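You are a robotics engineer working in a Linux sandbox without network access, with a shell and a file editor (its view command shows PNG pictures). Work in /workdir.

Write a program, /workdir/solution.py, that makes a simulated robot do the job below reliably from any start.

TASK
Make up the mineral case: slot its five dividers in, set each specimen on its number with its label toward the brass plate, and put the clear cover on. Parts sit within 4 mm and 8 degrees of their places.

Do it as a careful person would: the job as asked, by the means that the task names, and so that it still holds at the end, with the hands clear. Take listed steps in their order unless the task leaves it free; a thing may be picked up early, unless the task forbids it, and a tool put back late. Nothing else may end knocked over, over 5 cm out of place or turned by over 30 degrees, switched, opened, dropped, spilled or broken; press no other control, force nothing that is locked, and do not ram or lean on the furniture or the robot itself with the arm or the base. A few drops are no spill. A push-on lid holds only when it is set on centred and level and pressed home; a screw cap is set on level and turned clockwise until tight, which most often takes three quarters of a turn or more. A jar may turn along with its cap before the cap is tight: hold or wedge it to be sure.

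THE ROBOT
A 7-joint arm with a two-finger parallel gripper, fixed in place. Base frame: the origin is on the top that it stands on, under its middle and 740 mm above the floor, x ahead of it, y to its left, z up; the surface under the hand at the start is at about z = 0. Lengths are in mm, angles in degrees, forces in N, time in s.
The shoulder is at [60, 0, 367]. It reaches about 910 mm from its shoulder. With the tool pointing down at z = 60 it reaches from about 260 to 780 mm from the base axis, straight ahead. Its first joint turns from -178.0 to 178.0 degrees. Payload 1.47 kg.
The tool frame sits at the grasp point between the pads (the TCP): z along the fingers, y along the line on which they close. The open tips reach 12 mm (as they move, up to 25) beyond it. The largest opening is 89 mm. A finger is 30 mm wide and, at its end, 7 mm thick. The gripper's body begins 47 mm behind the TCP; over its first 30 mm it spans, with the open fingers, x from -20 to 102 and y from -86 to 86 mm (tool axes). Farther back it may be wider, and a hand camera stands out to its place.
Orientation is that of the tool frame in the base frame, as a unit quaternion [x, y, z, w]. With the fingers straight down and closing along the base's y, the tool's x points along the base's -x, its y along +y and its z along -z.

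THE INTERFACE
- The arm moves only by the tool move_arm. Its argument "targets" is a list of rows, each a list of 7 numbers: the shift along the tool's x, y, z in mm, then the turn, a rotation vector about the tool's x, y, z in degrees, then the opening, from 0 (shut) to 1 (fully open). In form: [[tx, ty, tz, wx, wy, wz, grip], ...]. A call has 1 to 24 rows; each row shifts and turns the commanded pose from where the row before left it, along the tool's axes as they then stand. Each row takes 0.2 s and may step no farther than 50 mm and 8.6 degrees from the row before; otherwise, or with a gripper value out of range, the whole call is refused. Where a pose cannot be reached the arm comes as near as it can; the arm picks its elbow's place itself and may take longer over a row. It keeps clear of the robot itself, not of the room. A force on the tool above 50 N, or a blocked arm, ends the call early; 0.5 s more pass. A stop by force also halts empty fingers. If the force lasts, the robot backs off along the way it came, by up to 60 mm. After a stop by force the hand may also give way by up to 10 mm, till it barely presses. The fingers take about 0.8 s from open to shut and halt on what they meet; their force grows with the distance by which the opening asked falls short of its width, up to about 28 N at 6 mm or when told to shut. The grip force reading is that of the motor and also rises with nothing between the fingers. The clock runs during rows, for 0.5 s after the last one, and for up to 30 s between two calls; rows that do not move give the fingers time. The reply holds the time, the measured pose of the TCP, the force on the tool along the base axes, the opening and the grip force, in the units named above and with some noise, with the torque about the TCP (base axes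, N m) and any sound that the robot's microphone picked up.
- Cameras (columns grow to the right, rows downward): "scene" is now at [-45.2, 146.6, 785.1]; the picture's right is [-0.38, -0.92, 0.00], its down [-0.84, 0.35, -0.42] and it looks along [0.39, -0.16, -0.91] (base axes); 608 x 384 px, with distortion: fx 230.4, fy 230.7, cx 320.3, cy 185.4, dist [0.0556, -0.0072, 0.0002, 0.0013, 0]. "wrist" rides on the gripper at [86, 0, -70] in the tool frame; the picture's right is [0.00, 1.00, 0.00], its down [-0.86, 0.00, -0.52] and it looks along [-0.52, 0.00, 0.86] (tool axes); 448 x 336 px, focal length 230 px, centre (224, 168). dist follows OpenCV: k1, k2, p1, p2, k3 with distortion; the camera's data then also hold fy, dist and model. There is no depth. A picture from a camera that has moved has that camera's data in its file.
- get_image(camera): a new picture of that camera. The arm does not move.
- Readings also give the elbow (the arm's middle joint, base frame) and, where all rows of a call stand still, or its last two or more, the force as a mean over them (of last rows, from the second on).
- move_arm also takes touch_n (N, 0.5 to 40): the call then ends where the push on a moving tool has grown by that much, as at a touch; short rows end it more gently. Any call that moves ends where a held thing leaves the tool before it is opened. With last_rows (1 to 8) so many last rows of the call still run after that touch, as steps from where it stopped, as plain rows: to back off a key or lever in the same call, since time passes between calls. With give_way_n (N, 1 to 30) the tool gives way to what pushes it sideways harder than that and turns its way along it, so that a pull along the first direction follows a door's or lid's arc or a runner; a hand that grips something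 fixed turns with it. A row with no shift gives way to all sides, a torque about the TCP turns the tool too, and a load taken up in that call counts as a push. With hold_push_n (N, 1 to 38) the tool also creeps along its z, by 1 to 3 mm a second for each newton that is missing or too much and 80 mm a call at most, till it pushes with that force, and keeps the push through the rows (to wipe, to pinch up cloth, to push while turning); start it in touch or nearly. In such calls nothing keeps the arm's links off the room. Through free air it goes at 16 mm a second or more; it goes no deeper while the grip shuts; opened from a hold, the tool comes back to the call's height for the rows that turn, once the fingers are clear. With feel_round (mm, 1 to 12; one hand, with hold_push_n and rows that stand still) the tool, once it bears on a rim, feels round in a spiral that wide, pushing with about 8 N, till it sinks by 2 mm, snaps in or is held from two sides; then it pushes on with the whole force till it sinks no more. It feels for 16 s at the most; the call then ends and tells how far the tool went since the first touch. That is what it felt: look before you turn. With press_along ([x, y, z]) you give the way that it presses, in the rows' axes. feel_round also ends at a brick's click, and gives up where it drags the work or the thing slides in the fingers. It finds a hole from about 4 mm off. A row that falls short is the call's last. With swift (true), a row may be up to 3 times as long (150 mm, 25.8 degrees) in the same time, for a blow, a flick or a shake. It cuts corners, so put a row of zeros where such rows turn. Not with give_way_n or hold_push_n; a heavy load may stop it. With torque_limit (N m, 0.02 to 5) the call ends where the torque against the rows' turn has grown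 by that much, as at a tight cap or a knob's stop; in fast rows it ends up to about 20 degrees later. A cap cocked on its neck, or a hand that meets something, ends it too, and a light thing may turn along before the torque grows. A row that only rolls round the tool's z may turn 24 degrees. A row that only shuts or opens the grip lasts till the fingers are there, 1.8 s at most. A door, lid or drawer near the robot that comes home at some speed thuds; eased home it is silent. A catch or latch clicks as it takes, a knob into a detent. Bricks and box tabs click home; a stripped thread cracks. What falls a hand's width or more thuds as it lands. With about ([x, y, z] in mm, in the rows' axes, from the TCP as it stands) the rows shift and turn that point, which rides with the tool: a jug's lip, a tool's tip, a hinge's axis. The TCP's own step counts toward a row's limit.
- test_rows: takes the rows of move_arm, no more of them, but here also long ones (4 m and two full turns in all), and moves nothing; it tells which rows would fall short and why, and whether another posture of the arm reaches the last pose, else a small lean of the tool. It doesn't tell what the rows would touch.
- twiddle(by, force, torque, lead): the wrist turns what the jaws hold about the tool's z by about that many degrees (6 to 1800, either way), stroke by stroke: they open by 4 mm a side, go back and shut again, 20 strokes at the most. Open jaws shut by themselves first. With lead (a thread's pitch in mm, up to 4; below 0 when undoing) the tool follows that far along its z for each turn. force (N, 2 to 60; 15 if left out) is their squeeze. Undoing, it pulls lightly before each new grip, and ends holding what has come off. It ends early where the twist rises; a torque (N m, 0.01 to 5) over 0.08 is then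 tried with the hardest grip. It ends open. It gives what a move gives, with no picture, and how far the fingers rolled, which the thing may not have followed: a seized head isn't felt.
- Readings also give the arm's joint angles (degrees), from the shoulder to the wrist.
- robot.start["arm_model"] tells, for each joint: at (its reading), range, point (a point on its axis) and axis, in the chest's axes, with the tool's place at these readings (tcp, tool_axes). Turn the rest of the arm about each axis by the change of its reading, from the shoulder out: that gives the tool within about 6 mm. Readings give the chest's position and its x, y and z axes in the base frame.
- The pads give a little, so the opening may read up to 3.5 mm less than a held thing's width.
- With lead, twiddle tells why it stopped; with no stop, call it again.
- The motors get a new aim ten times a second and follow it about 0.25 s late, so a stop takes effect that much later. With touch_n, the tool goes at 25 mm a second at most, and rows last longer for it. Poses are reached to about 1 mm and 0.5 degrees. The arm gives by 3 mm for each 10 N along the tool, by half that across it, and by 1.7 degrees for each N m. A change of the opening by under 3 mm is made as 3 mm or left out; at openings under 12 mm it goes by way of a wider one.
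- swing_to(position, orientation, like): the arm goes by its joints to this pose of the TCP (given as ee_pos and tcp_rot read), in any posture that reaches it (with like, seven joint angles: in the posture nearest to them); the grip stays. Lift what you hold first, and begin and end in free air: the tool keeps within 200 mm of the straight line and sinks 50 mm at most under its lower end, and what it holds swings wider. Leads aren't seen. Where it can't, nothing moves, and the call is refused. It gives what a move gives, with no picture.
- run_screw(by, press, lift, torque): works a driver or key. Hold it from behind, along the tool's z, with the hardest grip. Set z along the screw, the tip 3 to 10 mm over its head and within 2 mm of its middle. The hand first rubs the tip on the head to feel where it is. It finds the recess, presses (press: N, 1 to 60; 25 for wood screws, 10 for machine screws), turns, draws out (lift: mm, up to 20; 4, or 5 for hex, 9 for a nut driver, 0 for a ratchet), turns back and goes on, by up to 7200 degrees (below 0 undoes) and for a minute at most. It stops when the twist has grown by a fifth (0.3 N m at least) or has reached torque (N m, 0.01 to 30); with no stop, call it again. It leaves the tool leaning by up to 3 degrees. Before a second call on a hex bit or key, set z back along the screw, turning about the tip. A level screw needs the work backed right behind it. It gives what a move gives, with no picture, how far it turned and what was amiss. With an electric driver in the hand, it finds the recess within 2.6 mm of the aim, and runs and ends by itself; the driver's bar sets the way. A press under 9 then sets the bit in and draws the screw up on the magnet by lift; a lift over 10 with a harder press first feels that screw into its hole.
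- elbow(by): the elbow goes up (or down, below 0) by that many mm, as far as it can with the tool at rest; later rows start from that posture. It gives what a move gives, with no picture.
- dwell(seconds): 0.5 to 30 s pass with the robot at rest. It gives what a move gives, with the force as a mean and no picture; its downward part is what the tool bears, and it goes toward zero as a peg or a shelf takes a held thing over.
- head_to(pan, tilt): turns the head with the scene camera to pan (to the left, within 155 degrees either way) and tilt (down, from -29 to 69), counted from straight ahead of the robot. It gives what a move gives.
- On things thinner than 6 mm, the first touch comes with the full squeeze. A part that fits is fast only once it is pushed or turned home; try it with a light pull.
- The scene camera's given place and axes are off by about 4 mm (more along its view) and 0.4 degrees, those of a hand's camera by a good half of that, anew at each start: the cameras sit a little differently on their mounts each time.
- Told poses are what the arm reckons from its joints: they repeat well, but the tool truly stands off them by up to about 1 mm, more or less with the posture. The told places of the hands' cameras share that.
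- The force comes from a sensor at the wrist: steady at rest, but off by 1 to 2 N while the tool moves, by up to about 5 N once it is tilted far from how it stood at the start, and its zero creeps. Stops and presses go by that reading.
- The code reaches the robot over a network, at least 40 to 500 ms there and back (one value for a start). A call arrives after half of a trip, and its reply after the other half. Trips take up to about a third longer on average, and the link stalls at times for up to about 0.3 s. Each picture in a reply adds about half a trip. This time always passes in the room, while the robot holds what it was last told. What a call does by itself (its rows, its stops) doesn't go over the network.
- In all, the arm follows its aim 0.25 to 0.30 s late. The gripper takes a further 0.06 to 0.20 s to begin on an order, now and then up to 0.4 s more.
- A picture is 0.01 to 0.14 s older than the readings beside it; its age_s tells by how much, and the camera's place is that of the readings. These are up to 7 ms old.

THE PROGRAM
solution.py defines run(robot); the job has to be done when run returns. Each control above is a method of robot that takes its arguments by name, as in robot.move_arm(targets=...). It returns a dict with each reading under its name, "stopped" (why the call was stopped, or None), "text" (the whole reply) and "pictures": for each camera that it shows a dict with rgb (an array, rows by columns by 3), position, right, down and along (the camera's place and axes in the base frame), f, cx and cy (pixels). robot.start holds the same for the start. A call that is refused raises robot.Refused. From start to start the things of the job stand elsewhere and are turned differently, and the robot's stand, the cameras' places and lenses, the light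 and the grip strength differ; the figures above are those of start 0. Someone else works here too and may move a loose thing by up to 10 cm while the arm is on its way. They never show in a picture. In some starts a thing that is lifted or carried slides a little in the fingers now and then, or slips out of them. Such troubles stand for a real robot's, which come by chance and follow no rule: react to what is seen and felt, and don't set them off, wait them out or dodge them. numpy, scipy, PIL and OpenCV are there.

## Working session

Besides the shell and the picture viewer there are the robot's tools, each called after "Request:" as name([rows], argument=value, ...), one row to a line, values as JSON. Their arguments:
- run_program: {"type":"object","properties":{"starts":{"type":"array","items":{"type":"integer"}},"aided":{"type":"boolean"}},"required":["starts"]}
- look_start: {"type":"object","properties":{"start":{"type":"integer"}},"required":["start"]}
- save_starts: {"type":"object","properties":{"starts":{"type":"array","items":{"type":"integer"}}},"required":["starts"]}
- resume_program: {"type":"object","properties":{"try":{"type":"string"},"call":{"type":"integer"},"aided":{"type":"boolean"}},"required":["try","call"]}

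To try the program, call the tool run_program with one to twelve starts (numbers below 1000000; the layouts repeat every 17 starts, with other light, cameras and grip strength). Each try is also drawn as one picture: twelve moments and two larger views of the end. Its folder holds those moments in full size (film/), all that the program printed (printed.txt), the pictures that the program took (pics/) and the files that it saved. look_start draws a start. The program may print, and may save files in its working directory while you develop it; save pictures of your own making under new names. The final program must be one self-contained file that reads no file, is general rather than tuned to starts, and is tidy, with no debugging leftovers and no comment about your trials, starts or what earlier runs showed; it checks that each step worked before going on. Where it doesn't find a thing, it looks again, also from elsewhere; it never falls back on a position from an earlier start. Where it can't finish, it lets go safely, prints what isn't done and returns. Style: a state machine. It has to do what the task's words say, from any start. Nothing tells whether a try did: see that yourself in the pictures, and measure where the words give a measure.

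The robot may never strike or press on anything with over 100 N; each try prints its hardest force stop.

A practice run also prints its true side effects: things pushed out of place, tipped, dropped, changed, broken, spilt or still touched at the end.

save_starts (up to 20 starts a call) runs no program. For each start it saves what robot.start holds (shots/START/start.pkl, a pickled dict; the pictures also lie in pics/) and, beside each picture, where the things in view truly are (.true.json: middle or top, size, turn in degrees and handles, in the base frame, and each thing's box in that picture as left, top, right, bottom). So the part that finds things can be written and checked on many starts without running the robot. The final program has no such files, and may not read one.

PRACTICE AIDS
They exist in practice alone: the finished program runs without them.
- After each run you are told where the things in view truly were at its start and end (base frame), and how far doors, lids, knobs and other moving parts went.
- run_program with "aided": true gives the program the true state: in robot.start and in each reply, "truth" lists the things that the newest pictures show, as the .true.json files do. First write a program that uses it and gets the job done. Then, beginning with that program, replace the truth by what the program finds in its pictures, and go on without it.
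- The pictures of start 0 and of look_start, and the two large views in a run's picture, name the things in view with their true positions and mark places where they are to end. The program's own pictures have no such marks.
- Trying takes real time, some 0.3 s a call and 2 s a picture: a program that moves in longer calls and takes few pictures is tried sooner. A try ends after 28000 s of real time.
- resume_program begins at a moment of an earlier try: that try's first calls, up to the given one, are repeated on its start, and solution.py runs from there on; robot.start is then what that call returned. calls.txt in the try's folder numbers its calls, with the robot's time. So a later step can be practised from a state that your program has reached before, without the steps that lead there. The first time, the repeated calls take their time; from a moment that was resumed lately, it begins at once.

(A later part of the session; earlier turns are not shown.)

```bash
cd /workdir && cat src/g_plan.py src/m_arm.py src/h_stray.py
```

```text
# ---------------------------------------------------------------- choosing views and grips

FINGER_HALF = 15.0
CARRY_HEIGHT = 58.0     # of a carried part's underside above the table
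STAND_OFF = 55.0        # how far the hand waits behind a grip, with the part in view


def viewpoints(room, target, distance, gap, leans, yaws, near):
    """Postures from which the hand camera sees a point from this distance, easiest first: (cost, angles)."""
    sight = CAMERA_IN_TOOL[:3, :3] @ unit(np.array([0, -0.1, 1]))
    around = target + 28 * np.array([(1, 0, 0), (-1, 0, 0), (0, 1, 0), (0, -1, 0)])
    found = []
    for rank, lean in enumerate(leans):
        for yaw in yaws:
            R = tool_down(yaw, lean)
            eye = target - distance * R @ sight
            T = pose(R, eye - R @ CAMERA_IN_TOOL[:3, 3])
            if room.clearance_at(T, gap, 12) > 6 and not room.hidden(eye, around).any():
                best = room.posture([T], near)
                if best is not None:
                    found.append((best[0] + 0.6 * rank, best[1]))
    return sorted(found, key=lambda view: view[0])


def loosened(width):
    """The opening that lets go of a thing of this width."""
    return max(width + 6, 12.5)


class Grip:
    """A way to hold a part: the tool's pose in the part's frame, the width pinched, and a cost.

    The fingers' lowest corner is at the height given, and their ends pass through the upright line at place;
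    they should do so below firm. early is how far above its seat the part is let go, to spare the dividers.
    """

    def __init__(self, place, yaw, lean, lowest, width, cost, firm=np.inf, early=0.0):
        R = tool_down(yaw, lean)
        from_corner = FINGER_HALF if width < 5 else max(6.0, FINGER_HALF - abs(lean) / 4)
        crossing = np.array([*place, lowest + from_corner * abs(R[2, 0])])
        tip = crossing + np.sign(lean) * (FINGER_HALF - from_corner) * R[:, 0]
        self.T = pose(R, tip - tip_reach(width) * R[:, 2])
        self.width, self.lean, self.early = width, lean, early
        self.opening, self.release = width + (11 if width < 5 else 14), loosened(width)
        self.cost = cost + ((lean - 3) / 17) ** 2 + 2 * max(0, crossing[2] - firm)
        self.name = (place, yaw, lean, lowest)


def grips(part, rough=False):
    """The ways to hold a part, best first; rough adds some that will do to fetch a specimen from a tight spot."""
    leans = (0, 10, -10, 20, -20, 30, -30, 40, -40, 50, -50, 60, -60)
    if part.kind == 'specimen':
        _, firm, pinches = CRYSTALS[part.number]
        low, high = BASE_HEIGHT + 3, DIVIDER_HEIGHT + 1.7
        ways = [((0, CRYSTAL_Y), yaw + turn, lean, lowest, width, cost + extra, firm, early)
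                for yaw, width, cost in pinches for turn in (0, 180) for lean in leans
                for lowest, early, extra in ((low, 0, 0), (high, 0, 0.5), (high - 3, 3, 1.2), (low, high - low, 2.2))]
        if rough:
            ways += [((0, 0), yaw + askew, lean, 2.5, 2 * BASE_HALF + abs(askew) / 3, 1 + abs(askew) / 2)
                     for yaw in range(0, 360, 90) for askew in (0, 12, -12) for lean in leans + (45, 55, 65)]
            ways += [((0, CRYSTAL_Y), yaw + turn, lean, low, width + 2, cost + 6, firm)
                     for yaw, width, cost in pinches for turn in (15, -15, 165, 195) for lean in leans + (55,)]
    elif part.kind == 'cover':
        ways = [((0, 0), yaw, lean, COVER_TOP + 3, 2 * KNOB_RADIUS, 0.3 * (yaw % 90 > 0))
                for yaw in range(0, 360, 30) for lean in leans[:9]]
    else:
        places = (0, 12, -12, 24, -24) if part.kind == 'short' else (0, PITCH, -PITCH, 2 * PITCH, -2 * PITCH)
        ways = [((x, 0), yaw, lean, lowest, 2 * DIVIDER_HALF, 3 * (x / places[3]) ** 2 + extra)
                for x in places for yaw in (0, 180) for lean in leans[:9]
                for lowest, extra in ((8, abs(lean) / 12), (3.5, 1.0)) if lowest < 5 or abs(lean) < 25]
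    return sorted((Grip(*way) for way in ways), key=lambda grip: grip.cost)


def backed(T, distance):
    return T @ pose(p=(0, 0, -distance))


def all_clear(room, poses, gap, margin, ignore=(), load=None):
    """Whether the hand can go straight through these poses."""
    way = [between(A, B, share) for A, B in zip(poses, poses[1:]) for share in (0, 0.15, 0.4, 0.7)] + poses[-1:]
    way = np.array(way)
    return room.hand_clearance(way[:, :3, :3], way[:, :3, 3], gap, margin, ignore, load).min() > 0


class Reach:
    """The hand's way to a grip or a seat and out again: its poses and the arm's posture at the first."""

    def __init__(self, poses, cost, q):
        self.poses, self.cost, self.q = poses, cost, q


def reach_to_take(room, part, at, grip, near):
    """How to come to a part that stands at a pose, and lift it; None if that can't be done."""
    T = at @ grip.T
    before = backed(T, STAND_OFF)
    if not all_clear(room, [before, T], grip.opening, 1.5, (part,)):
        return None
    load = apply(inv(grip.T), part.underside())
    rise = room.table + CARRY_HEIGHT - at[2, 3]
    slanted = [[raised(T, up), backed(raised(T, up), back)] for up in (14, 5) for back in (45, 90)]
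    for lift in [[raised(T, rise)]] + slanted:
        if all_clear(room, [T] + lift, grip.width, 1.5, (part,)) and all_clear(room, lift, grip.width, 4, (part,), load):
            best = room.posture([before, T] + lift, near)
            if best is not None:
                return Reach([before, T] + lift, best[0] + len(lift) - 1, best[1])
    return None


def reach_to_set(room, part, at, hold, grip, near):
    """How to lower a part, held with the tool at hold in its frame, to a pose; None if that can't be done."""
    at = raised(at, grip.early)
    T = at @ hold
    for height in (CARRY_HEIGHT, CARRY_HEIGHT - 14):
        above = raised(T, room.table + height + 6 * (part.kind == 'cover') - at[2, 3])
        if (all_clear(room, [above, T], grip.release, 0.3, (part,))
                and all_clear(room, [above], grip.width, 6, (part,), apply(inv(hold), part.underside()))):
            best = room.posture([above, T], near)
            if best is not None:
                return Reach([above, T], *best)
    return None


def can_carry(room, part, grip, take, put):
    """Whether the part can be kept upright on the way, which is in doubt where the forearm has to roll far."""
    lifted = follow(take.q, take.poses[-1])[0][0]
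    load = apply(inv(grip.T), part.underside())
    return abs(lifted[4] - put.q[4]) < 90 or room.route(lifted, put.q, grip.width, load, spreads=(60,)) is not None


def turned_seats(part, seat):
    """The poses in which a part fits its seat: all but the specimens go in either way round."""
    return [seat] if part.kind == 'specimen' else [seat, seat @ upright(0, 0, 0, 180)]


class Plan:
    def __init__(self, cost, grip, take, goal, final):
        self.cost, self.grip, self.take, self.goal, self.final = cost, grip, take, goal, final


def direct_plan(room, part, at, seat, near):
    """The easiest single grip that brings a part from a pose to its seat, or None."""
    best = None
    for grip in grips(part):
        if best is not None and grip.cost + 1 > best.cost:
            break
        if at is part.T and grip.name in part.shunned:
            continue
        take = reach_to_take(room, part, at, grip, near)
        for goal in turned_seats(part, seat) if take else ():
            put = reach_to_set(room, part, goal, grip.T, grip, take.q)
            if put is None or (best is not None and grip.cost + take.cost + put.cost >= best.cost):
                continue
            if can_carry(room, part, grip, take, put):
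                best = Plan(grip.cost + take.cost + put.cost, grip, take, goal, True)
    return best


def free_spots(room, part, near):
    """Places on the bench with room to set a part down and take it again, nearest to a pose first."""
    grid = plane_grid(room.bench, 1100, 700, 30).reshape(-1, 3)
    size = np.linalg.norm(part.slabs()[0][1][:2])
    radius = np.linalg.norm(grid[:, :2] - SHOULDER[:2], axis=1)
    spare = np.full(len(grid), np.inf)
    for box in [boxes[0] for name, boxes in room.things.items() if name is not part] + room.pegs:
        spare = np.minimum(spare, box.distance(grid))
    good = room.on_bench(grid, 100) & (radius > 300) & (radius < 600) & (spare > min(size, 70) + 28)
    cost = np.linalg.norm(grid - near[:3, 3], axis=1) + 2 * np.abs(radius - 430) - 3 * np.minimum(spare, size + 60)
    spots = []
    for spot in grid[good][np.argsort(cost[good])]:
        if all(np.linalg.norm(spot - other) > 70 for other in spots):
            spots.append(spot)
    return spots


def resting_poses(room, part, hold, grip, near_pose, near):
    """Free poses on the bench at which a held part can be set down."""
    for spot in free_spots(room, part, near_pose)[:5]:
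        found = []
        for yaw in range(0, 360, 30):
            at = upright(*spot, yaw)
            if room.things_distance(apply(at, part.underside()) + 14 * UP, (part,)).min() > 13:
                put = reach_to_set(room, part, at, hold, grip, near)
                if put is not None:
                    found.append((put.cost, yaw, at))
        yield from (at for *_, at in sorted(found, key=lambda rest: rest[:2])[:3])


def make_plan(room, part, seat, near):
    """A plan that brings a part to its seat, or else to a spot from which a second grip does; or None."""
    direct = direct_plan(room, part, part.T, seat, near)
    if direct is not None and direct.cost < 14:
        return direct
    takes = []
    for grip in grips(part, rough=True):
        if takes and grip.cost > min(take[0] for take in takes):
            break
        take = None if grip.name in part.shunned else reach_to_take(room, part, part.T, grip, near)
        if take is not None:
            takes.append((grip.cost + take.cost, grip, take))
    if takes:
        cost, grip, take = min(takes, key=lambda option: option[0])
        for at, _ in zip(resting_poses(room, part, grip.T, grip, part.T, take.q), range(4)):
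            second = direct_plan(room, part, at, seat, near)
            if second is not None and (direct is None or second.cost + 5 < direct.cost):
                return Plan(cost + second.cost, grip, take, at, False)
    return direct


def head_room(room, case):
    """How far the cover stays from the robot's plate, the walls and the leaflet as it comes down on the case."""
    rim = apply(case, Part('cover', None).underside())
    return min(room.fixed_distance(rim + FLOOR * UP).min(), stand_distance(rim * (1, 1, 0) + PLATE.T[2, 3] * UP).min())


def plan_to_shift(room, case, origin, contents, near):
    """A plan that slides the case, pinched at a wall, to where it has more head room; or None.

    The case stays within a short way of origin; contents are the parts that are in it.
    """
    own = ('case', *contents)
    others = room.pegs + [boxes[0] for name, boxes in room.things.items() if name not in own]
    plinth = plane_grid(room.things['case'][0].T, *2 * room.things['case'][0].half[:2] + 3, 4)
    options = []
    for length in range(12, 40, 3):
        for offset in length * rot(2, np.arange(0, 360, 20))[:, :, 0]:
            goal = shifted(case, offset)
            spare = min(box.distance(plinth + offset).min() for box in others)
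            if spare > 1 and apart(goal, origin) < 40 and head_room(room, goal) > max(head_room(room, case), 0) + 6:
                options.append((length / 3 - min(head_room(room, goal), 25) - min(spare, 20) / 2, goal))
    ways = [((x, side * (WALLS[3] + WELL[3]) / 2), yaw, abs(x) / 30)
            for x in (0, -PITCH, PITCH) for side in (1, -1) for yaw in (0, 180)]
    holds = [Grip(place, yaw, lean, FLOOR + 3, WALLS[3] - WELL[3], cost) for place, yaw, cost in ways
             for lean in (0, 10, -10, 20, -20)]
    for _, goal in sorted(options, key=lambda option: option[0])[:3]:
        plans = []
        for grip in holds:
            poses = [backed(case @ grip.T, STAND_OFF), case @ grip.T, goal @ grip.T, raised(goal @ grip.T, STAND_OFF)]
            if all_clear(room, poses[:2], grip.opening, 1.5, ('case',)) and all_clear(room, poses[1:], grip.opening, 1.5, own):
                best = room.posture(poses, near)
                plans += [Plan(grip.cost + best[0], grip, Reach(poses, *best), goal, False)] if best else []
        if plans:
            return min(plans, key=lambda plan: plan.cost)
    return None


# ---------------------------------------------------------------- moving the arm


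class Setback(Exception):
    """A step did not work out; the state machine looks again and retries."""


class Arm:
    """The robot's arm with its latest readings."""

    def __init__(self, robot):
        self.robot = robot
        self.mount = np.eye(4)
        self.grip = 1.0
        self.read(robot.start)

    def read(self, reply, expected=None):
        """Takes in a reply. aim is the pose that the arm is thought to be holding, about which it sticks and slips."""
        self.T = pose(Rotation.from_quat(reply['tcp_rot']).as_matrix(), reply['ee_pos'])
        self.q = np.array(reply['joint angles'], float)
        self.gap = float(reply['finger_gap'])
        self.force = np.array(reply['wrist_force'], float)
        self.stopped = reply['stopped']
        self.aim = self.T if expected is None or self.stopped else between(self.T, expected, 0.5)

    def picture(self):
        return Picture(self.robot.get_image(camera='wrist')['pictures']['wrist'], self.mount, self.gap)

    def head_picture(self, pan):
        self.read(self.robot.head_to(pan=pan, tilt=60), self.aim)
        return Picture(self.robot.get_image(camera='scene')['pictures']['scene'])

    def swing(self, q, halvings=2):
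        """Goes straight in the joints to a posture, in shorter legs if need be; False if the robot refuses."""
        T, halfway = tool_pose(q), (self.q + q) / 2
        if bulges(self.q, q):
            return self.swing(halfway, halvings) and self.swing(q, halvings)
        try:
            self.read(self.robot.swing_to(position=T[:3, 3].tolist(), like=q.tolist(),
                                          orientation=Rotation.from_matrix(T[:3, :3]).as_quat().tolist()))
        except self.robot.Refused:
            log('refused', self.q, q, halvings)
            return halvings > 0 and self.swing(halfway, halvings - 1) and self.swing(q, halvings - 1)
        if self.stopped:
            raise Setback(self.stopped)
        return True

    def travel(self, room, goal, load=None):
        """Goes to a posture by a free way; False if there is none."""
        for variant in range(2):
            way = room.route(self.q, goal, self.gap, load, variant)
            if way is None:
                log('no route', self.q, goal)
                return False
            if all(self.swing(q) for q in way):
                return True
        return False

    def rows(self, T, step, turn):
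        """Rows that lead straight to T."""
        move = inv(self.aim) @ T
        spin = turn_of(move)
        count = int(np.ceil(max(np.linalg.norm(move[:3, 3]) / step, np.linalg.norm(spin) / turn, 1e-3)))
        back = Rotation.from_rotvec(-np.outer(np.arange(count) / count, spin), degrees=True)
        return [[*shift, *(spin / count).tolist(), self.grip] for shift in back.apply(move[:3, 3] / count).tolist()]

    def go(self, T, step, turn, **options):
        rows, start = self.rows(T, step, turn), self.aim
        for first in range(0, len(rows), 24):
            reply = self.robot.move_arm(targets=rows[first:first + 24], **options)
            self.read(reply, between(start, T, min(1, (first + 24) / len(rows))))
            if self.stopped:
                break

    def feel(self, T, force, step=4.0):
        """Goes straight towards T until the push grows by force; returns whether it met something."""
        self.go(T, step, 2.0, touch_n=force)
        return bool(self.stopped)

    def line(self, T, step=20.0):
        """Goes straight to T."""
        self.go(T, step, 5.0)
        if self.stopped:
            raise Setback(self.stopped)

    def open_to(self, gap):
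        self.grip = float(np.clip(gap / FULL_OPENING, 0, 1))
        self.read(self.robot.move_arm(targets=[[0, 0, 0, 0, 0, 0, self.grip]]), self.aim)


# ---------------------------------------------------------------- finding a part that has fallen, in any pose

EDGE_BINS = 12


def edge_maps(picture):
    """For each of several directions, how clearly an edge of that direction runs through or beside each pixel."""
    smooth = cv2.GaussianBlur(np.log(picture.rgb + 25), (0, 0), 0.8)
    dx, dy = (cv2.Sobel(smooth, cv2.CV_32F, *order) / 8 for order in ((1, 0), (0, 1)))
    doubled = ((dy - 1j * dx) ** 2).mean(2)
    size = np.sqrt(np.abs(doubled))
    strength = size / np.hypot(size, 0.03) * (size / (cv2.dilate(size, np.ones((3, 3))) + 1e-6)) ** 2
    maps = [strength * np.maximum(np.cos(np.angle(doubled) - 2 * np.pi * k / EDGE_BINS), 0) ** 5 for k in range(EDGE_BINS)]
    maps = np.stack([cv2.GaussianBlur(cv2.dilate(np.float32(image), np.ones((2, 2))), (0, 0), 0.6) for image in maps])
    return np.pad((maps - 0.3) * picture.free, ((0, 0), (1, 1), (1, 1)))


def edge_support(picture, maps, middle, half):
    """How well a picture bears out short pieces of edge: above zero where it does, zero where they are out of view."""
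    a, b = picture.project(middle - half), picture.project(middle + half)
    column, row = np.moveaxis(np.clip((a + b) / 2 + 2, 0, np.array(maps.shape[:0:-1]) - 1).astype(int), -1, 0)
    slant = np.arctan2(b[..., 1] - a[..., 1], b[..., 0] - a[..., 0])
    return maps[np.rint(slant / np.pi * EDGE_BINS).astype(int) % EDGE_BINS, row, column]


def lines_in_space(pictures, maps, room, target, reach, lengths):
    """Straight edges near a point on which the pictures agree, as pairs of ends."""
    heights, found = room.table + np.arange(0, 66, 1.5), []
    for picture in pictures:
        data, segments = picture.data, []
        for channel in (55 * picture.log.mean(2) - 70, 128 + 110 * (picture.log[..., 1] - picture.log[..., 2])):
            lines = cv2.createLineSegmentDetector().detect(np.uint8(np.clip(channel, 0, 255)))[0]
            segments += [] if lines is None else list(lines.reshape(-1, 2, 2))
        for segment in segments:
            rays = np.c_[(segment + 0.5 - (data['cx'], data['cy'])) / data['f'], np.ones(2)] @ picture.camera[:3, :3].T
            if rays[:, 2].max() > -0.2:
                continue
            a, b = picture.eye + rays[:, None] * ((heights - picture.eye[2]) / rays[:, 2:])[..., None]
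            if np.linalg.norm((a[8] + b[8]) / 2 - target) > reach or not lengths[0] < np.linalg.norm(a[8] - b[8]) < 1.3 * lengths[1]:
                continue
            a, b = (ends.reshape(-1, 3) for ends in np.broadcast_arrays(a[:, None], b))
            length = np.linalg.norm(b - a, axis=1)
            likely = (length < lengths[1]) & (np.abs(b - a)[:, 2] < 0.7 * length)
            a, b = a[likely], b[likely]
            if len(a):
                middle, half = np.linspace(0.9 * a + 0.1 * b, 0.1 * a + 0.9 * b, 6), (b - a) / 12
                support = sum(np.maximum(edge_support(other, its_maps, middle, half).mean(0), 0)
                              for other, its_maps in zip(pictures, maps) if other is not picture)
                best = np.argmax(support)
                if support[best] > 0.55:
                    found.append((a[best], b[best]))
    return found


def poses_on_line(a, b, low, high):
    """The poses of a box in which one of its edges along x lies on a line, flush with either end of it."""
    poses, rolls = [], rot(0, np.arange(0, 360, 200 / np.linalg.norm((high - low)[1:])))
    for start, end in ((a, b), (b, a)):
        x = unit(end - start)
        y = unit(np.cross(UP, x))
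        R = np.stack([x, y, np.cross(x, y)], 1) @ rolls
        for point, corner in ((start, low), (end, (high[0], *low[1:]))):
            T = np.tile(np.eye(4), (len(R), 1, 1))
            T[:, :3, :3], T[:, :3, 3] = R, point - R @ corner
            poses.append(T)
    return np.concatenate(poses)


def can_rest(room, part, poses):
    """In which of these poses a part lies on something and in nothing."""
    low, high = np.array(part.slabs()[0])
    grid = np.stack(np.meshgrid(*(np.linspace(a, b, int((b - a) / 12) + 2) for a, b in zip(low + 1, high - 1))), -1)
    points = grid.reshape(-1, 3) @ poses[:, :3, :3].transpose(0, 2, 1) + poses[:, None, :3, 3]
    solid = np.min([points[..., 2] - room.table + 1.5] + [box.distance(points) for box in room.solids(part, points)], axis=0)
    return ((solid < -0.2).mean(1) < 0.15) & (room.things_distance(points, (part, 'unknown')).min(1) < 6)


def stray_poses(room, part, pictures, target, reach):
    """Rough poses near a point at which the pictures may show the box that a part stands on, best first."""
    low, high = np.array(part.slabs()[0])
    shape = Shape(prism_edges(oblong(*low[:2], *high[:2]), low[2], high[2], EITHER, EITHER), (), (high - low).sum() / 12)
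    maps = [edge_maps(picture) for picture in pictures]
    length, found = high[0] - low[0], []
    for line in lines_in_space(pictures, maps, room, target, reach, (min(0.35 * length, 35), length + 8)):
        poses = poses_on_line(*line, low, high)
        R = poses[:, :3, :3].transpose(0, 2, 1)
        middle = shape.middle @ R + poses[:, None, :3, 3]
        above = middle[..., 2].min(1) > room.table - 3
        poses, R, middle, score = poses[above], R[above], middle[above], 0
        for picture, its_maps in zip(pictures, maps):
            left, right = ((((picture.eye - middle) * (face @ R)).sum(-1) > 0) for face in (shape.left, shape.right))
            support = edge_support(picture, its_maps, middle, shape.half @ R)
            score = score + np.where(left & right, 0.3 * support, (left | right) * support).sum(1)
        found += [(score[k], poses[k]) for k in np.argsort(-score)[:2]]
    return sorted(found, key=lambda option: -option[0])
```

```bash
cd /workdir && cat src/d_fit.py src/e_parts.py
```

```text
# ---------------------------------------------------------------- fitting edge models to pictures

BRIGHTER, DARKER, EITHER, UNSEEN = 1, -1, 0, 2     # how a thing or its top face stands out at an edge


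def prism_edges(outline, bottom, top, silhouette, rim, corner=UNSEEN, foot=None):
    """Edges of an upright prism as (start, end, left face, right face, look as an outline, look between faces)."""
    edges, count = [], len(outline)
    points = np.c_[outline, np.zeros(count)]
    for k in range(count):
        a, b, c = points[k], points[(k + 1) % count], points[(k + 2) % count]
        side, following = unit(np.cross(b - a, UP)), unit(np.cross(c - b, UP))
        edges.append((a + top * UP, b + top * UP, UP, side, silhouette, rim))
        edges.append((a + bottom * UP, b + bottom * UP, side, -UP, silhouette if foot is None else foot, UNSEEN))
        edges.append((b + bottom * UP, b + top * UP, side, following, silhouette, corner))
    return edges


def patch_edges(outline, height, look):
    """Edges of a flat, level patch."""
    points = np.c_[outline, np.full(len(outline), height)]
    return [(a, b, UP, UP, UNSEEN, look) for a, b in zip(points, np.roll(points, -1, 0))]


class Shape:
    """A thing's edges, cut into short pieces, and the solid boxes (low, high) that can hide them."""

    def __init__(self, edges, solids=(), piece=7.0, scale=1.0, contrast=0.07):
        self.contrast, rows = contrast, []
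        for number, (a, b, *rest) in enumerate(edges):
            a, b = scale * np.asarray(a, float), scale * np.asarray(b, float)
            count = max(1, round(np.linalg.norm(b - a) / piece))
            rows += [(a + (b - a) * (k + 0.5) / count, (b - a) / count / 2, *rest, number) for k in range(count)]
        self.middle, self.half, self.left, self.right, self.outline, self.inner, self.edge = map(np.array, zip(*rows))
        self.solids = [scale * np.array(solid, float) for solid in solids]


def edge_evidence(shape, T, picture, pivot, spread, hiders):
    """Looks across every visible piece for steps in colour.

    Gives the pieces' numbers, their motion in pixels per unit of the pose, and the steps' places and strengths.
    """
    eye = apply(inv(T), picture.eye)
    sight = unit(eye - shape.middle)
    left, right = (sight * shape.left).sum(1), (sight * shape.right).sum(1)
    look = np.where((left > 0) & (right > 0), shape.inner, shape.outline)
    sign = np.where(left > 0, look, -look)
    middle, half = apply(T, shape.middle), shape.half @ T[:3, :3].T
    visible = (np.maximum(left, right) > 0.03) & (look != UNSEEN)
    visible &= (middle - picture.eye) @ picture.camera[:3, 2] > 30
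    lifted = middle + 0.6 * unit(picture.eye - middle)
    for box in [Box(T, *solid) for solid in shape.solids] + list(hiders):
        visible &= ~box.hides(picture.eye, lifted)
    centre = picture.project(middle)
    along = (picture.project(middle + half) - picture.project(middle - half)) / 2
    visible &= np.linalg.norm(along, axis=1) > 0.7
    visible &= picture.shows(centre[:, None] + along[:, None] * np.array([-0.8, 0.8])[:, None]).all(1)
    index = np.flatnonzero(visible)
    if not len(index):
        return index, np.zeros((0, 6)), np.zeros((0, 5)), np.zeros((0, 5))
    middle, centre, along, sign = middle[index], centre[index], along[index], sign[index]
    across = unit(along[:, ::-1] * (1, -1))
    axes = pivot[:3, :3].T[:, None]
    motion = np.concatenate([axes + 0 * middle, np.radians(1) * np.cross(axes, middle - pivot[:3, 3])])
    J = ((picture.project(middle + 0.1 * motion) - centre) * across).sum(-1).T / 0.1
    reach = np.clip(2.2 * np.linalg.norm(J * spread, axis=1).max(), 0, 36) + 4
    offsets = np.arange(-np.ceil(reach), np.ceil(reach) + 0.1, 0.5)
    uv = (centre[:, None, None] + along[:, None, None] * np.linspace(-0.9, 0.9, 11)[:, None, None]
          + across[:, None, None] * offsets[:, None])
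    profile = picture.sample(picture.rgb, uv, method=cv2.INTER_CUBIC).mean(1)
    slope = ndimage.gaussian_filter1d(profile, 1.2, axis=1, order=1, mode='nearest') * 2
    step = np.where(sign[:, None] == EITHER, np.sqrt((slope ** 2).mean(2)), sign[:, None] * slope.mean(2))
    contrast = step / (ndimage.gaussian_filter1d(profile.mean(2), 3, axis=1, mode='nearest') + 25)
    before, here, after = step[:, :-2], step[:, 1:-1], step[:, 2:]
    peak = (here > before) & (here >= after) & picture.shows(uv[:, 5, 1:-1])
    strength = np.where(peak, np.maximum(contrast[:, 1:-1], 0), 0)
    strength = strength ** 1.5 / (strength ** 1.5 + shape.contrast ** 1.5)
    place = offsets[1:-1] + 0.25 * (before - after) / np.minimum(before - 2 * here + after, -1e-6)
    best = np.argsort(-strength, axis=1)[:, :5]
    return index, J, np.take_along_axis(place, best, 1) * peak.any(), np.take_along_axis(strength, best, 1)


class Fit:
    """The pose at which a shape's edges agree best with pictures, near a guess.

    spread gives the guess's doubt along and about the pivot's axes. quality is the share of the visible
    edges that were found, count the number of visible pieces, doubt what is left of the spread.
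    """

    def __init__(self, shape, guess, pictures, spread, pivot=None, hiders=()):
        pivot = guess if pivot is None else pivot
        spread = np.maximum(np.asarray(spread, float), 1e-3)
        self.T, self.quality, self.count, self.move, self.doubt = guess, 0.0, 0, np.zeros(6), spread
        for starts, window in ((self.scattered, spread), (self.along_axes, spread), (None, np.minimum(spread, 0.6))):
            frame = pivot @ from_vector(self.move)
            found = [edge_evidence(shape, self.T, picture, frame, window, hiders) for picture in pictures]
            self.pieces, self.J, self.place, self.strength = (np.concatenate(part) for part in zip(*found))
            if len(self.J) < 4:
                return
            moves, blur = starts(spread) if starts else (np.zeros((1, 6)), 0.8)
            for width in np.geomspace(blur, 0.55, 6):
                agree = self.agreement(moves, width)
                share = agree / (agree.sum(-1, keepdims=True) + 0.12) / (0.6 * width + 0.1) ** 2
                normal = np.einsum('cp,pi,pj->cij', share.sum(-1), self.J, self.J) + np.diag(spread ** -2)
                pull = (share * self.place).sum(-1) @ self.J - self.move / spread ** 2
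                moves = np.linalg.solve(normal, pull[..., None])[..., 0]
            agree = self.agreement(moves, 0.75).max(-1)
            best = np.argmax(agree.sum(-1) - 0.1 * (((self.move + moves) / spread) ** 2).sum(1))
            self.move = self.move + moves[best]
            self.T = pivot @ from_vector(self.move) @ inv(pivot) @ guess
        self.agree = agree[best]
        self.quality, self.count = self.agree.mean(), len(self.J)
        self.doubt = np.sqrt(np.diag(np.linalg.inv(normal[best])))

    def agreement(self, moves, width):
        return self.strength * np.exp(-0.5 * ((self.place - (moves @ self.J.T)[..., None]) / width) ** 2)

    def most_promising(self, moves, blur):
        offsets = np.arange(-45, 45.1, 0.25)
        table = (self.strength[:, None] * np.exp(-0.5 * ((self.place[:, None] - offsets[:, None]) / blur) ** 2)).max(-1)
        column = np.clip(np.rint((moves @ self.J.T + 45) * 4).astype(int), 0, len(offsets) - 1)
        score = table[np.arange(len(self.J)), column].sum(1)
        return np.vstack([np.zeros(6), moves[np.argsort(-score)[:24]]]), blur

    def scattered(self, spread):
        """Starting moves picked from random ones, and how far off they may still be in pixels."""
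        reach = np.sqrt(((self.J * spread) ** 2).mean(0))
        blur = np.clip((np.prod(np.maximum(reach, 1)) / 40) ** (1 / max((reach > 1).sum(), 1)), 1.0, 3.5)
        return self.most_promising(np.random.default_rng(1).normal(size=(2000, 6)) * spread, blur)

    def along_axes(self, spread):
        """Starting moves along each axis alone, which find the few edges that fix it."""
        reach = np.abs(self.J * spread).max(0)
        moves = [np.eye(6)[k] * (step * spread[k] - self.move[k]) for k in np.flatnonzero(reach > 0.5)
                 for step in np.linspace(-2.5, 2.5, int(min(reach[k], 14) * 3) + 2)]
        return np.array([np.zeros(6)] + moves), 1.0


# ---------------------------------------------------------------- the parts (each frame lies under the part's middle)

PITCH, FLOOR, WALL_TOP = 48.0, 6.0, 19.0
WELL, WALLS, PLINTH = (-118.3, -46.4, 118.3, 46.4), (-127.8, -55.8, 127.8, 55.8), (-136.2, -76.2, 136.2, 64.2)
WALL_CHAMFER, BRASS_PLATE = 2.8, (-50.0, -73.8, 50.0, -61.6)
DIGITS = np.array([(-96.08, 22.56), (-48.27, 23.16), (0.73, 23.81), (48.84, 23.38), (95.40, 23.98),
                   (-96.72, -24.09), (-47.92, -20.81), (-0.40, -23.91), (47.85, -23.55), (96.55, -24.51)])
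DIVIDER_HEIGHT, DIVIDER_HALF = 18.0, 1.5
HALF_LENGTH = {'short': 49.7, 'long': 121.7}
BASE_HALF, BASE_HEIGHT, BASE_SIDE, CRYSTAL_Y = 21.0, 12.0, 11.0, 5.0
LABEL, LABEL_Y = (-20.0, -20.0, 20.0, -10.0), -15.0
COVER, COVER_TOP, KNOB_RADIUS, KNOB_TOP = (-131.5, -59.5, 131.5, 59.5), 43.5, 10.7, 66.0

# Each mineral's name, the colour of its crystal against the label's paper (log of red/green, green/blue and
# brightness) and the ink on its label in three bands from left to right.
MINERALS = (
    ('talc', (-0.03, 0.03, -0.1), '13686410000374137522574585443246545530'
     '00385111111485115866852583101385000100' '14695111124697432699522584111267434530'),
    ('gypsum', (0.06, 0.12, -0.1), '13321002333202321321123332233322333320'
     '02552036325425843764555565662567988961' '02442013433234344555545543442345633641'),
    ('calcite', (0.33, 0.5, -0.3), '02331002333231133443223332331231243320'
     '02473048312268874951277123771671495320' '13442014544226632542235553454564464320'),
    ('fluorite', (0.19, -0.55, -0.5), '01221121123332333223332312222122123210'
     '36861386468326747985379967656365266420' '02431244445324435545554555434444333320'),
    ('apatite', (-0.79, 0.0, -0.6), '03441023113332112422422411321331244331'
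     '15564016887478565788724833831761496420' '15531012673266564477446755644664465431'),
    ('feldspar', (0.26, 0.03, -0.2), '01221121123333333343233333222322332221'
     '27762386479657845877977879877998797851' '02321244455555645777667767765564455531'),
    ('quartz', (0.04, 0.03, -0.5), '01200001478312332121122221221121122220'
     '04731037636879458588885887951473267420' '24783126757667237438952786874685446851'),
    ('topaz', (0.11, 0.74, -0.35), '14555200026412565553463113532365675431'
     '26666200038526831277796575786851256310' '15665201468755765664586575368521356851'),
    ('corundum', (0.77, -0.16, -0.8), '01100111111111111111111122211121111110'
     '37841543474467777755788887458846899983' '13310233222323333323444344443422343231'),
    ('diamond', (-0.08, 0.03, -1.0), '02211210122212221122222212211212222210'
     '03646562264577668758988884377868874650' '12312331144433335434434434433422343310'),
)

# Each crystal's height, the height up to which its sides stand upright, and the ways to pinch it:
# the turn of the closing line from the specimen's y, the width there, and how much less steady that grip is.
CRYSTALS = (
    (37, 20, ((0, 23.5, 0.5), (90, 26, 0.5))),
    (37, 26, ((0, 14.5, 0),)),
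    (34, 26, ((0, 20.5, 0),)),
    (34, 26, ((0, 22, 0), (90, 22, 0))),
    (37, 26, ((90, 21, 0), (30, 21, 0.3), (150, 21, 0.3))),
    (37, 26, ((0, 19, 0), (90, 24, 0))),
    (39, 23, ((90, 18, 0), (30, 18, 0.3), (150, 18, 0.3))),
    (38, 23, ((0, 17.5, 0), (90, 22, 2))),
    (36, 23, ((90, 21.5, 0), (30, 21.5, 0.3), (150, 21.5, 0.3))),
    (34, 19, ((0, 23, 0.5), (90, 28, 0.5))),
)


def slab(outline, bottom, top):
    return (*outline[:2], bottom), (*outline[2:], top)


def wall_slabs(inset=0.0):
    (x0, y0, x1, y1), (left, front, right, back) = WALLS, WELL
    walls = np.array([(x0, y0, x1, front), (x0, back, x1, y1), (x0, y0, left, y1), (right, y0, x1, y1)])
    return [slab(wall, FLOOR, WALL_TOP - 2 * inset) for wall in walls + inset * np.array([1, 1, -1, -1])]


def make_shapes(scale):
    """The edge models of all kinds of part."""
    h, behind = BASE_HALF, LABEL[3] + 1
    label = patch_edges(oblong(*LABEL), BASE_HEIGHT, BRIGHTER)
    base = prism_edges([(-h, -h), (h, -h), (h, behind), (h, h), (-h, h), (-h, behind)], 0, BASE_SIDE, DARKER, BRIGHTER)
    clear_of_label = [edge for edge in base if min(edge[0][2], edge[1][2]) == 0 or max(edge[0][1], edge[1][1]) > behind]
    shapes = {'specimen': Shape(clear_of_label + label, [slab((-10, -4, 10, 14), BASE_HEIGHT, 34)], 6, scale, 0.05)}
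    shapes['label'] = Shape(label, shapes['specimen'].solids, 5, scale)
    t, top = DIVIDER_HALF + 0.08, DIVIDER_HEIGHT - 0.2
    for kind, half in HALF_LENGTH.items():
        edges = prism_edges(oblong(-half, -t, half, t), 0, top, EITHER, BRIGHTER)
        if kind == 'short':
            edges += patch_edges(oblong(-2.6, -t, 2.6, t), top, DARKER)[1::2]
        shapes[kind] = Shape(edges, (), 9, scale)
    knob = [edge for k, edge in enumerate(prism_edges(circle(KNOB_RADIUS), COVER_TOP, KNOB_TOP, EITHER, EITHER)) if k % 3 == 0]
    shapes['cover'] = Shape(patch_edges(oblong(*COVER), COVER_TOP, EITHER) + knob, (), 14, scale, contrast=0.025)
    shapes['case'] = case_shape(scale)
    return shapes


def case_shape(scale, digits=(), dividers=(), veiled=False):
    """The case's edge model, with outlines of digits on its floor and the tops of the dividers that are in."""
    edges = prism_edges(oblong(*PLINTH), 0, FLOOR - 0.5, EITHER, UNSEEN)
    edges += prism_edges(oblong(*WELL)[::-1], FLOOR, WALL_TOP - WALL_CHAMFER, DARKER, UNSEEN)
    edges += patch_edges(oblong(*BRASS_PLATE), FLOOR + 0.4, EITHER)
    for outline in digits:
        edges += patch_edges(outline, FLOOR, DARKER)
    solids = wall_slabs(1.2)
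    for part in dividers:
        x, y, _ = apply(seat_in_case(part.kind, part.number, 1.0), corners(*part.slabs()[0])).T
        outline = x.min(), y.min(), x.max(), y.max()
        edges += patch_edges(oblong(*outline), FLOOR + DIVIDER_HEIGHT, BRIGHTER)[part.kind == 'short'::2]
        solids.append(slab(outline, FLOOR, FLOOR + DIVIDER_HEIGHT))
    return Shape(edges, solids, 9, scale, contrast=0.03 if veiled else 0.07)


class Part:
    """A loose part: where it stands, where it belongs (its seat's number) and how far it has got."""

    def __init__(self, kind, T):
        self.kind, self.T = kind, T
        self.number = 0 if kind in ('long', 'cover') else None
        self.pictures = []      # close views of it where it stands now
        self.seated = False
        self.failures = 0
        self.shunned = []

    def __str__(self):
        if self.kind == 'specimen':
            return 'a specimen' if self.number is None else f'specimen {self.number + 1} ({MINERALS[self.number][0]})'
        return 'the cover' if self.kind == 'cover' else f'a {self.kind} divider'

    def slabs(self):
        """The part's bulk as boxes (low, high) in its own frame; the first is the one that it stands on."""
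        if self.kind == 'specimen':
            top = 39 if self.number is None else CRYSTALS[self.number][0]
            return [slab((-BASE_HALF, -BASE_HALF, BASE_HALF, BASE_HALF), 0, BASE_HEIGHT),
                    slab((-13.5, CRYSTAL_Y - 11, 13.5, CRYSTAL_Y + 11), BASE_HEIGHT, top)]
        if self.kind == 'cover':
            return [slab(COVER, 0, COVER_TOP), slab((-11, -11, 11, 11), COVER_TOP, KNOB_TOP)]
        half = HALF_LENGTH[self.kind]
        return [slab((-half, -DIVIDER_HALF, half, DIVIDER_HALF), 0, DIVIDER_HEIGHT)]

    def boxes(self, T=None):
        return [Box(self.T if T is None else T, *bulk) for bulk in self.slabs()]

    def underside(self):
        """Points along the rim of the part's underside, in its own frame."""
        low, high = self.slabs()[0]
        sides = sides_of(np.array(oblong(*low[:2], *high[:2])))
        points = np.vstack([np.linspace(a, b, int(np.linalg.norm(b - a) / 22) + 1, endpoint=False) for a, b in sides])
        return np.c_[points, np.zeros(len(points))]


def seat_in_case(kind, number, scale):
    """Where a part belongs, in the case's frame."""
    if kind == 'short':
        return upright((number - 1.5) * PITCH * scale, 0, FLOOR, 90)
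    if kind == 'specimen':
        return upright((number % 5 - 2) * PITCH * scale, (0.5 - number // 5) * PITCH * scale, FLOOR)
    return upright(0, 0, FLOOR)
```

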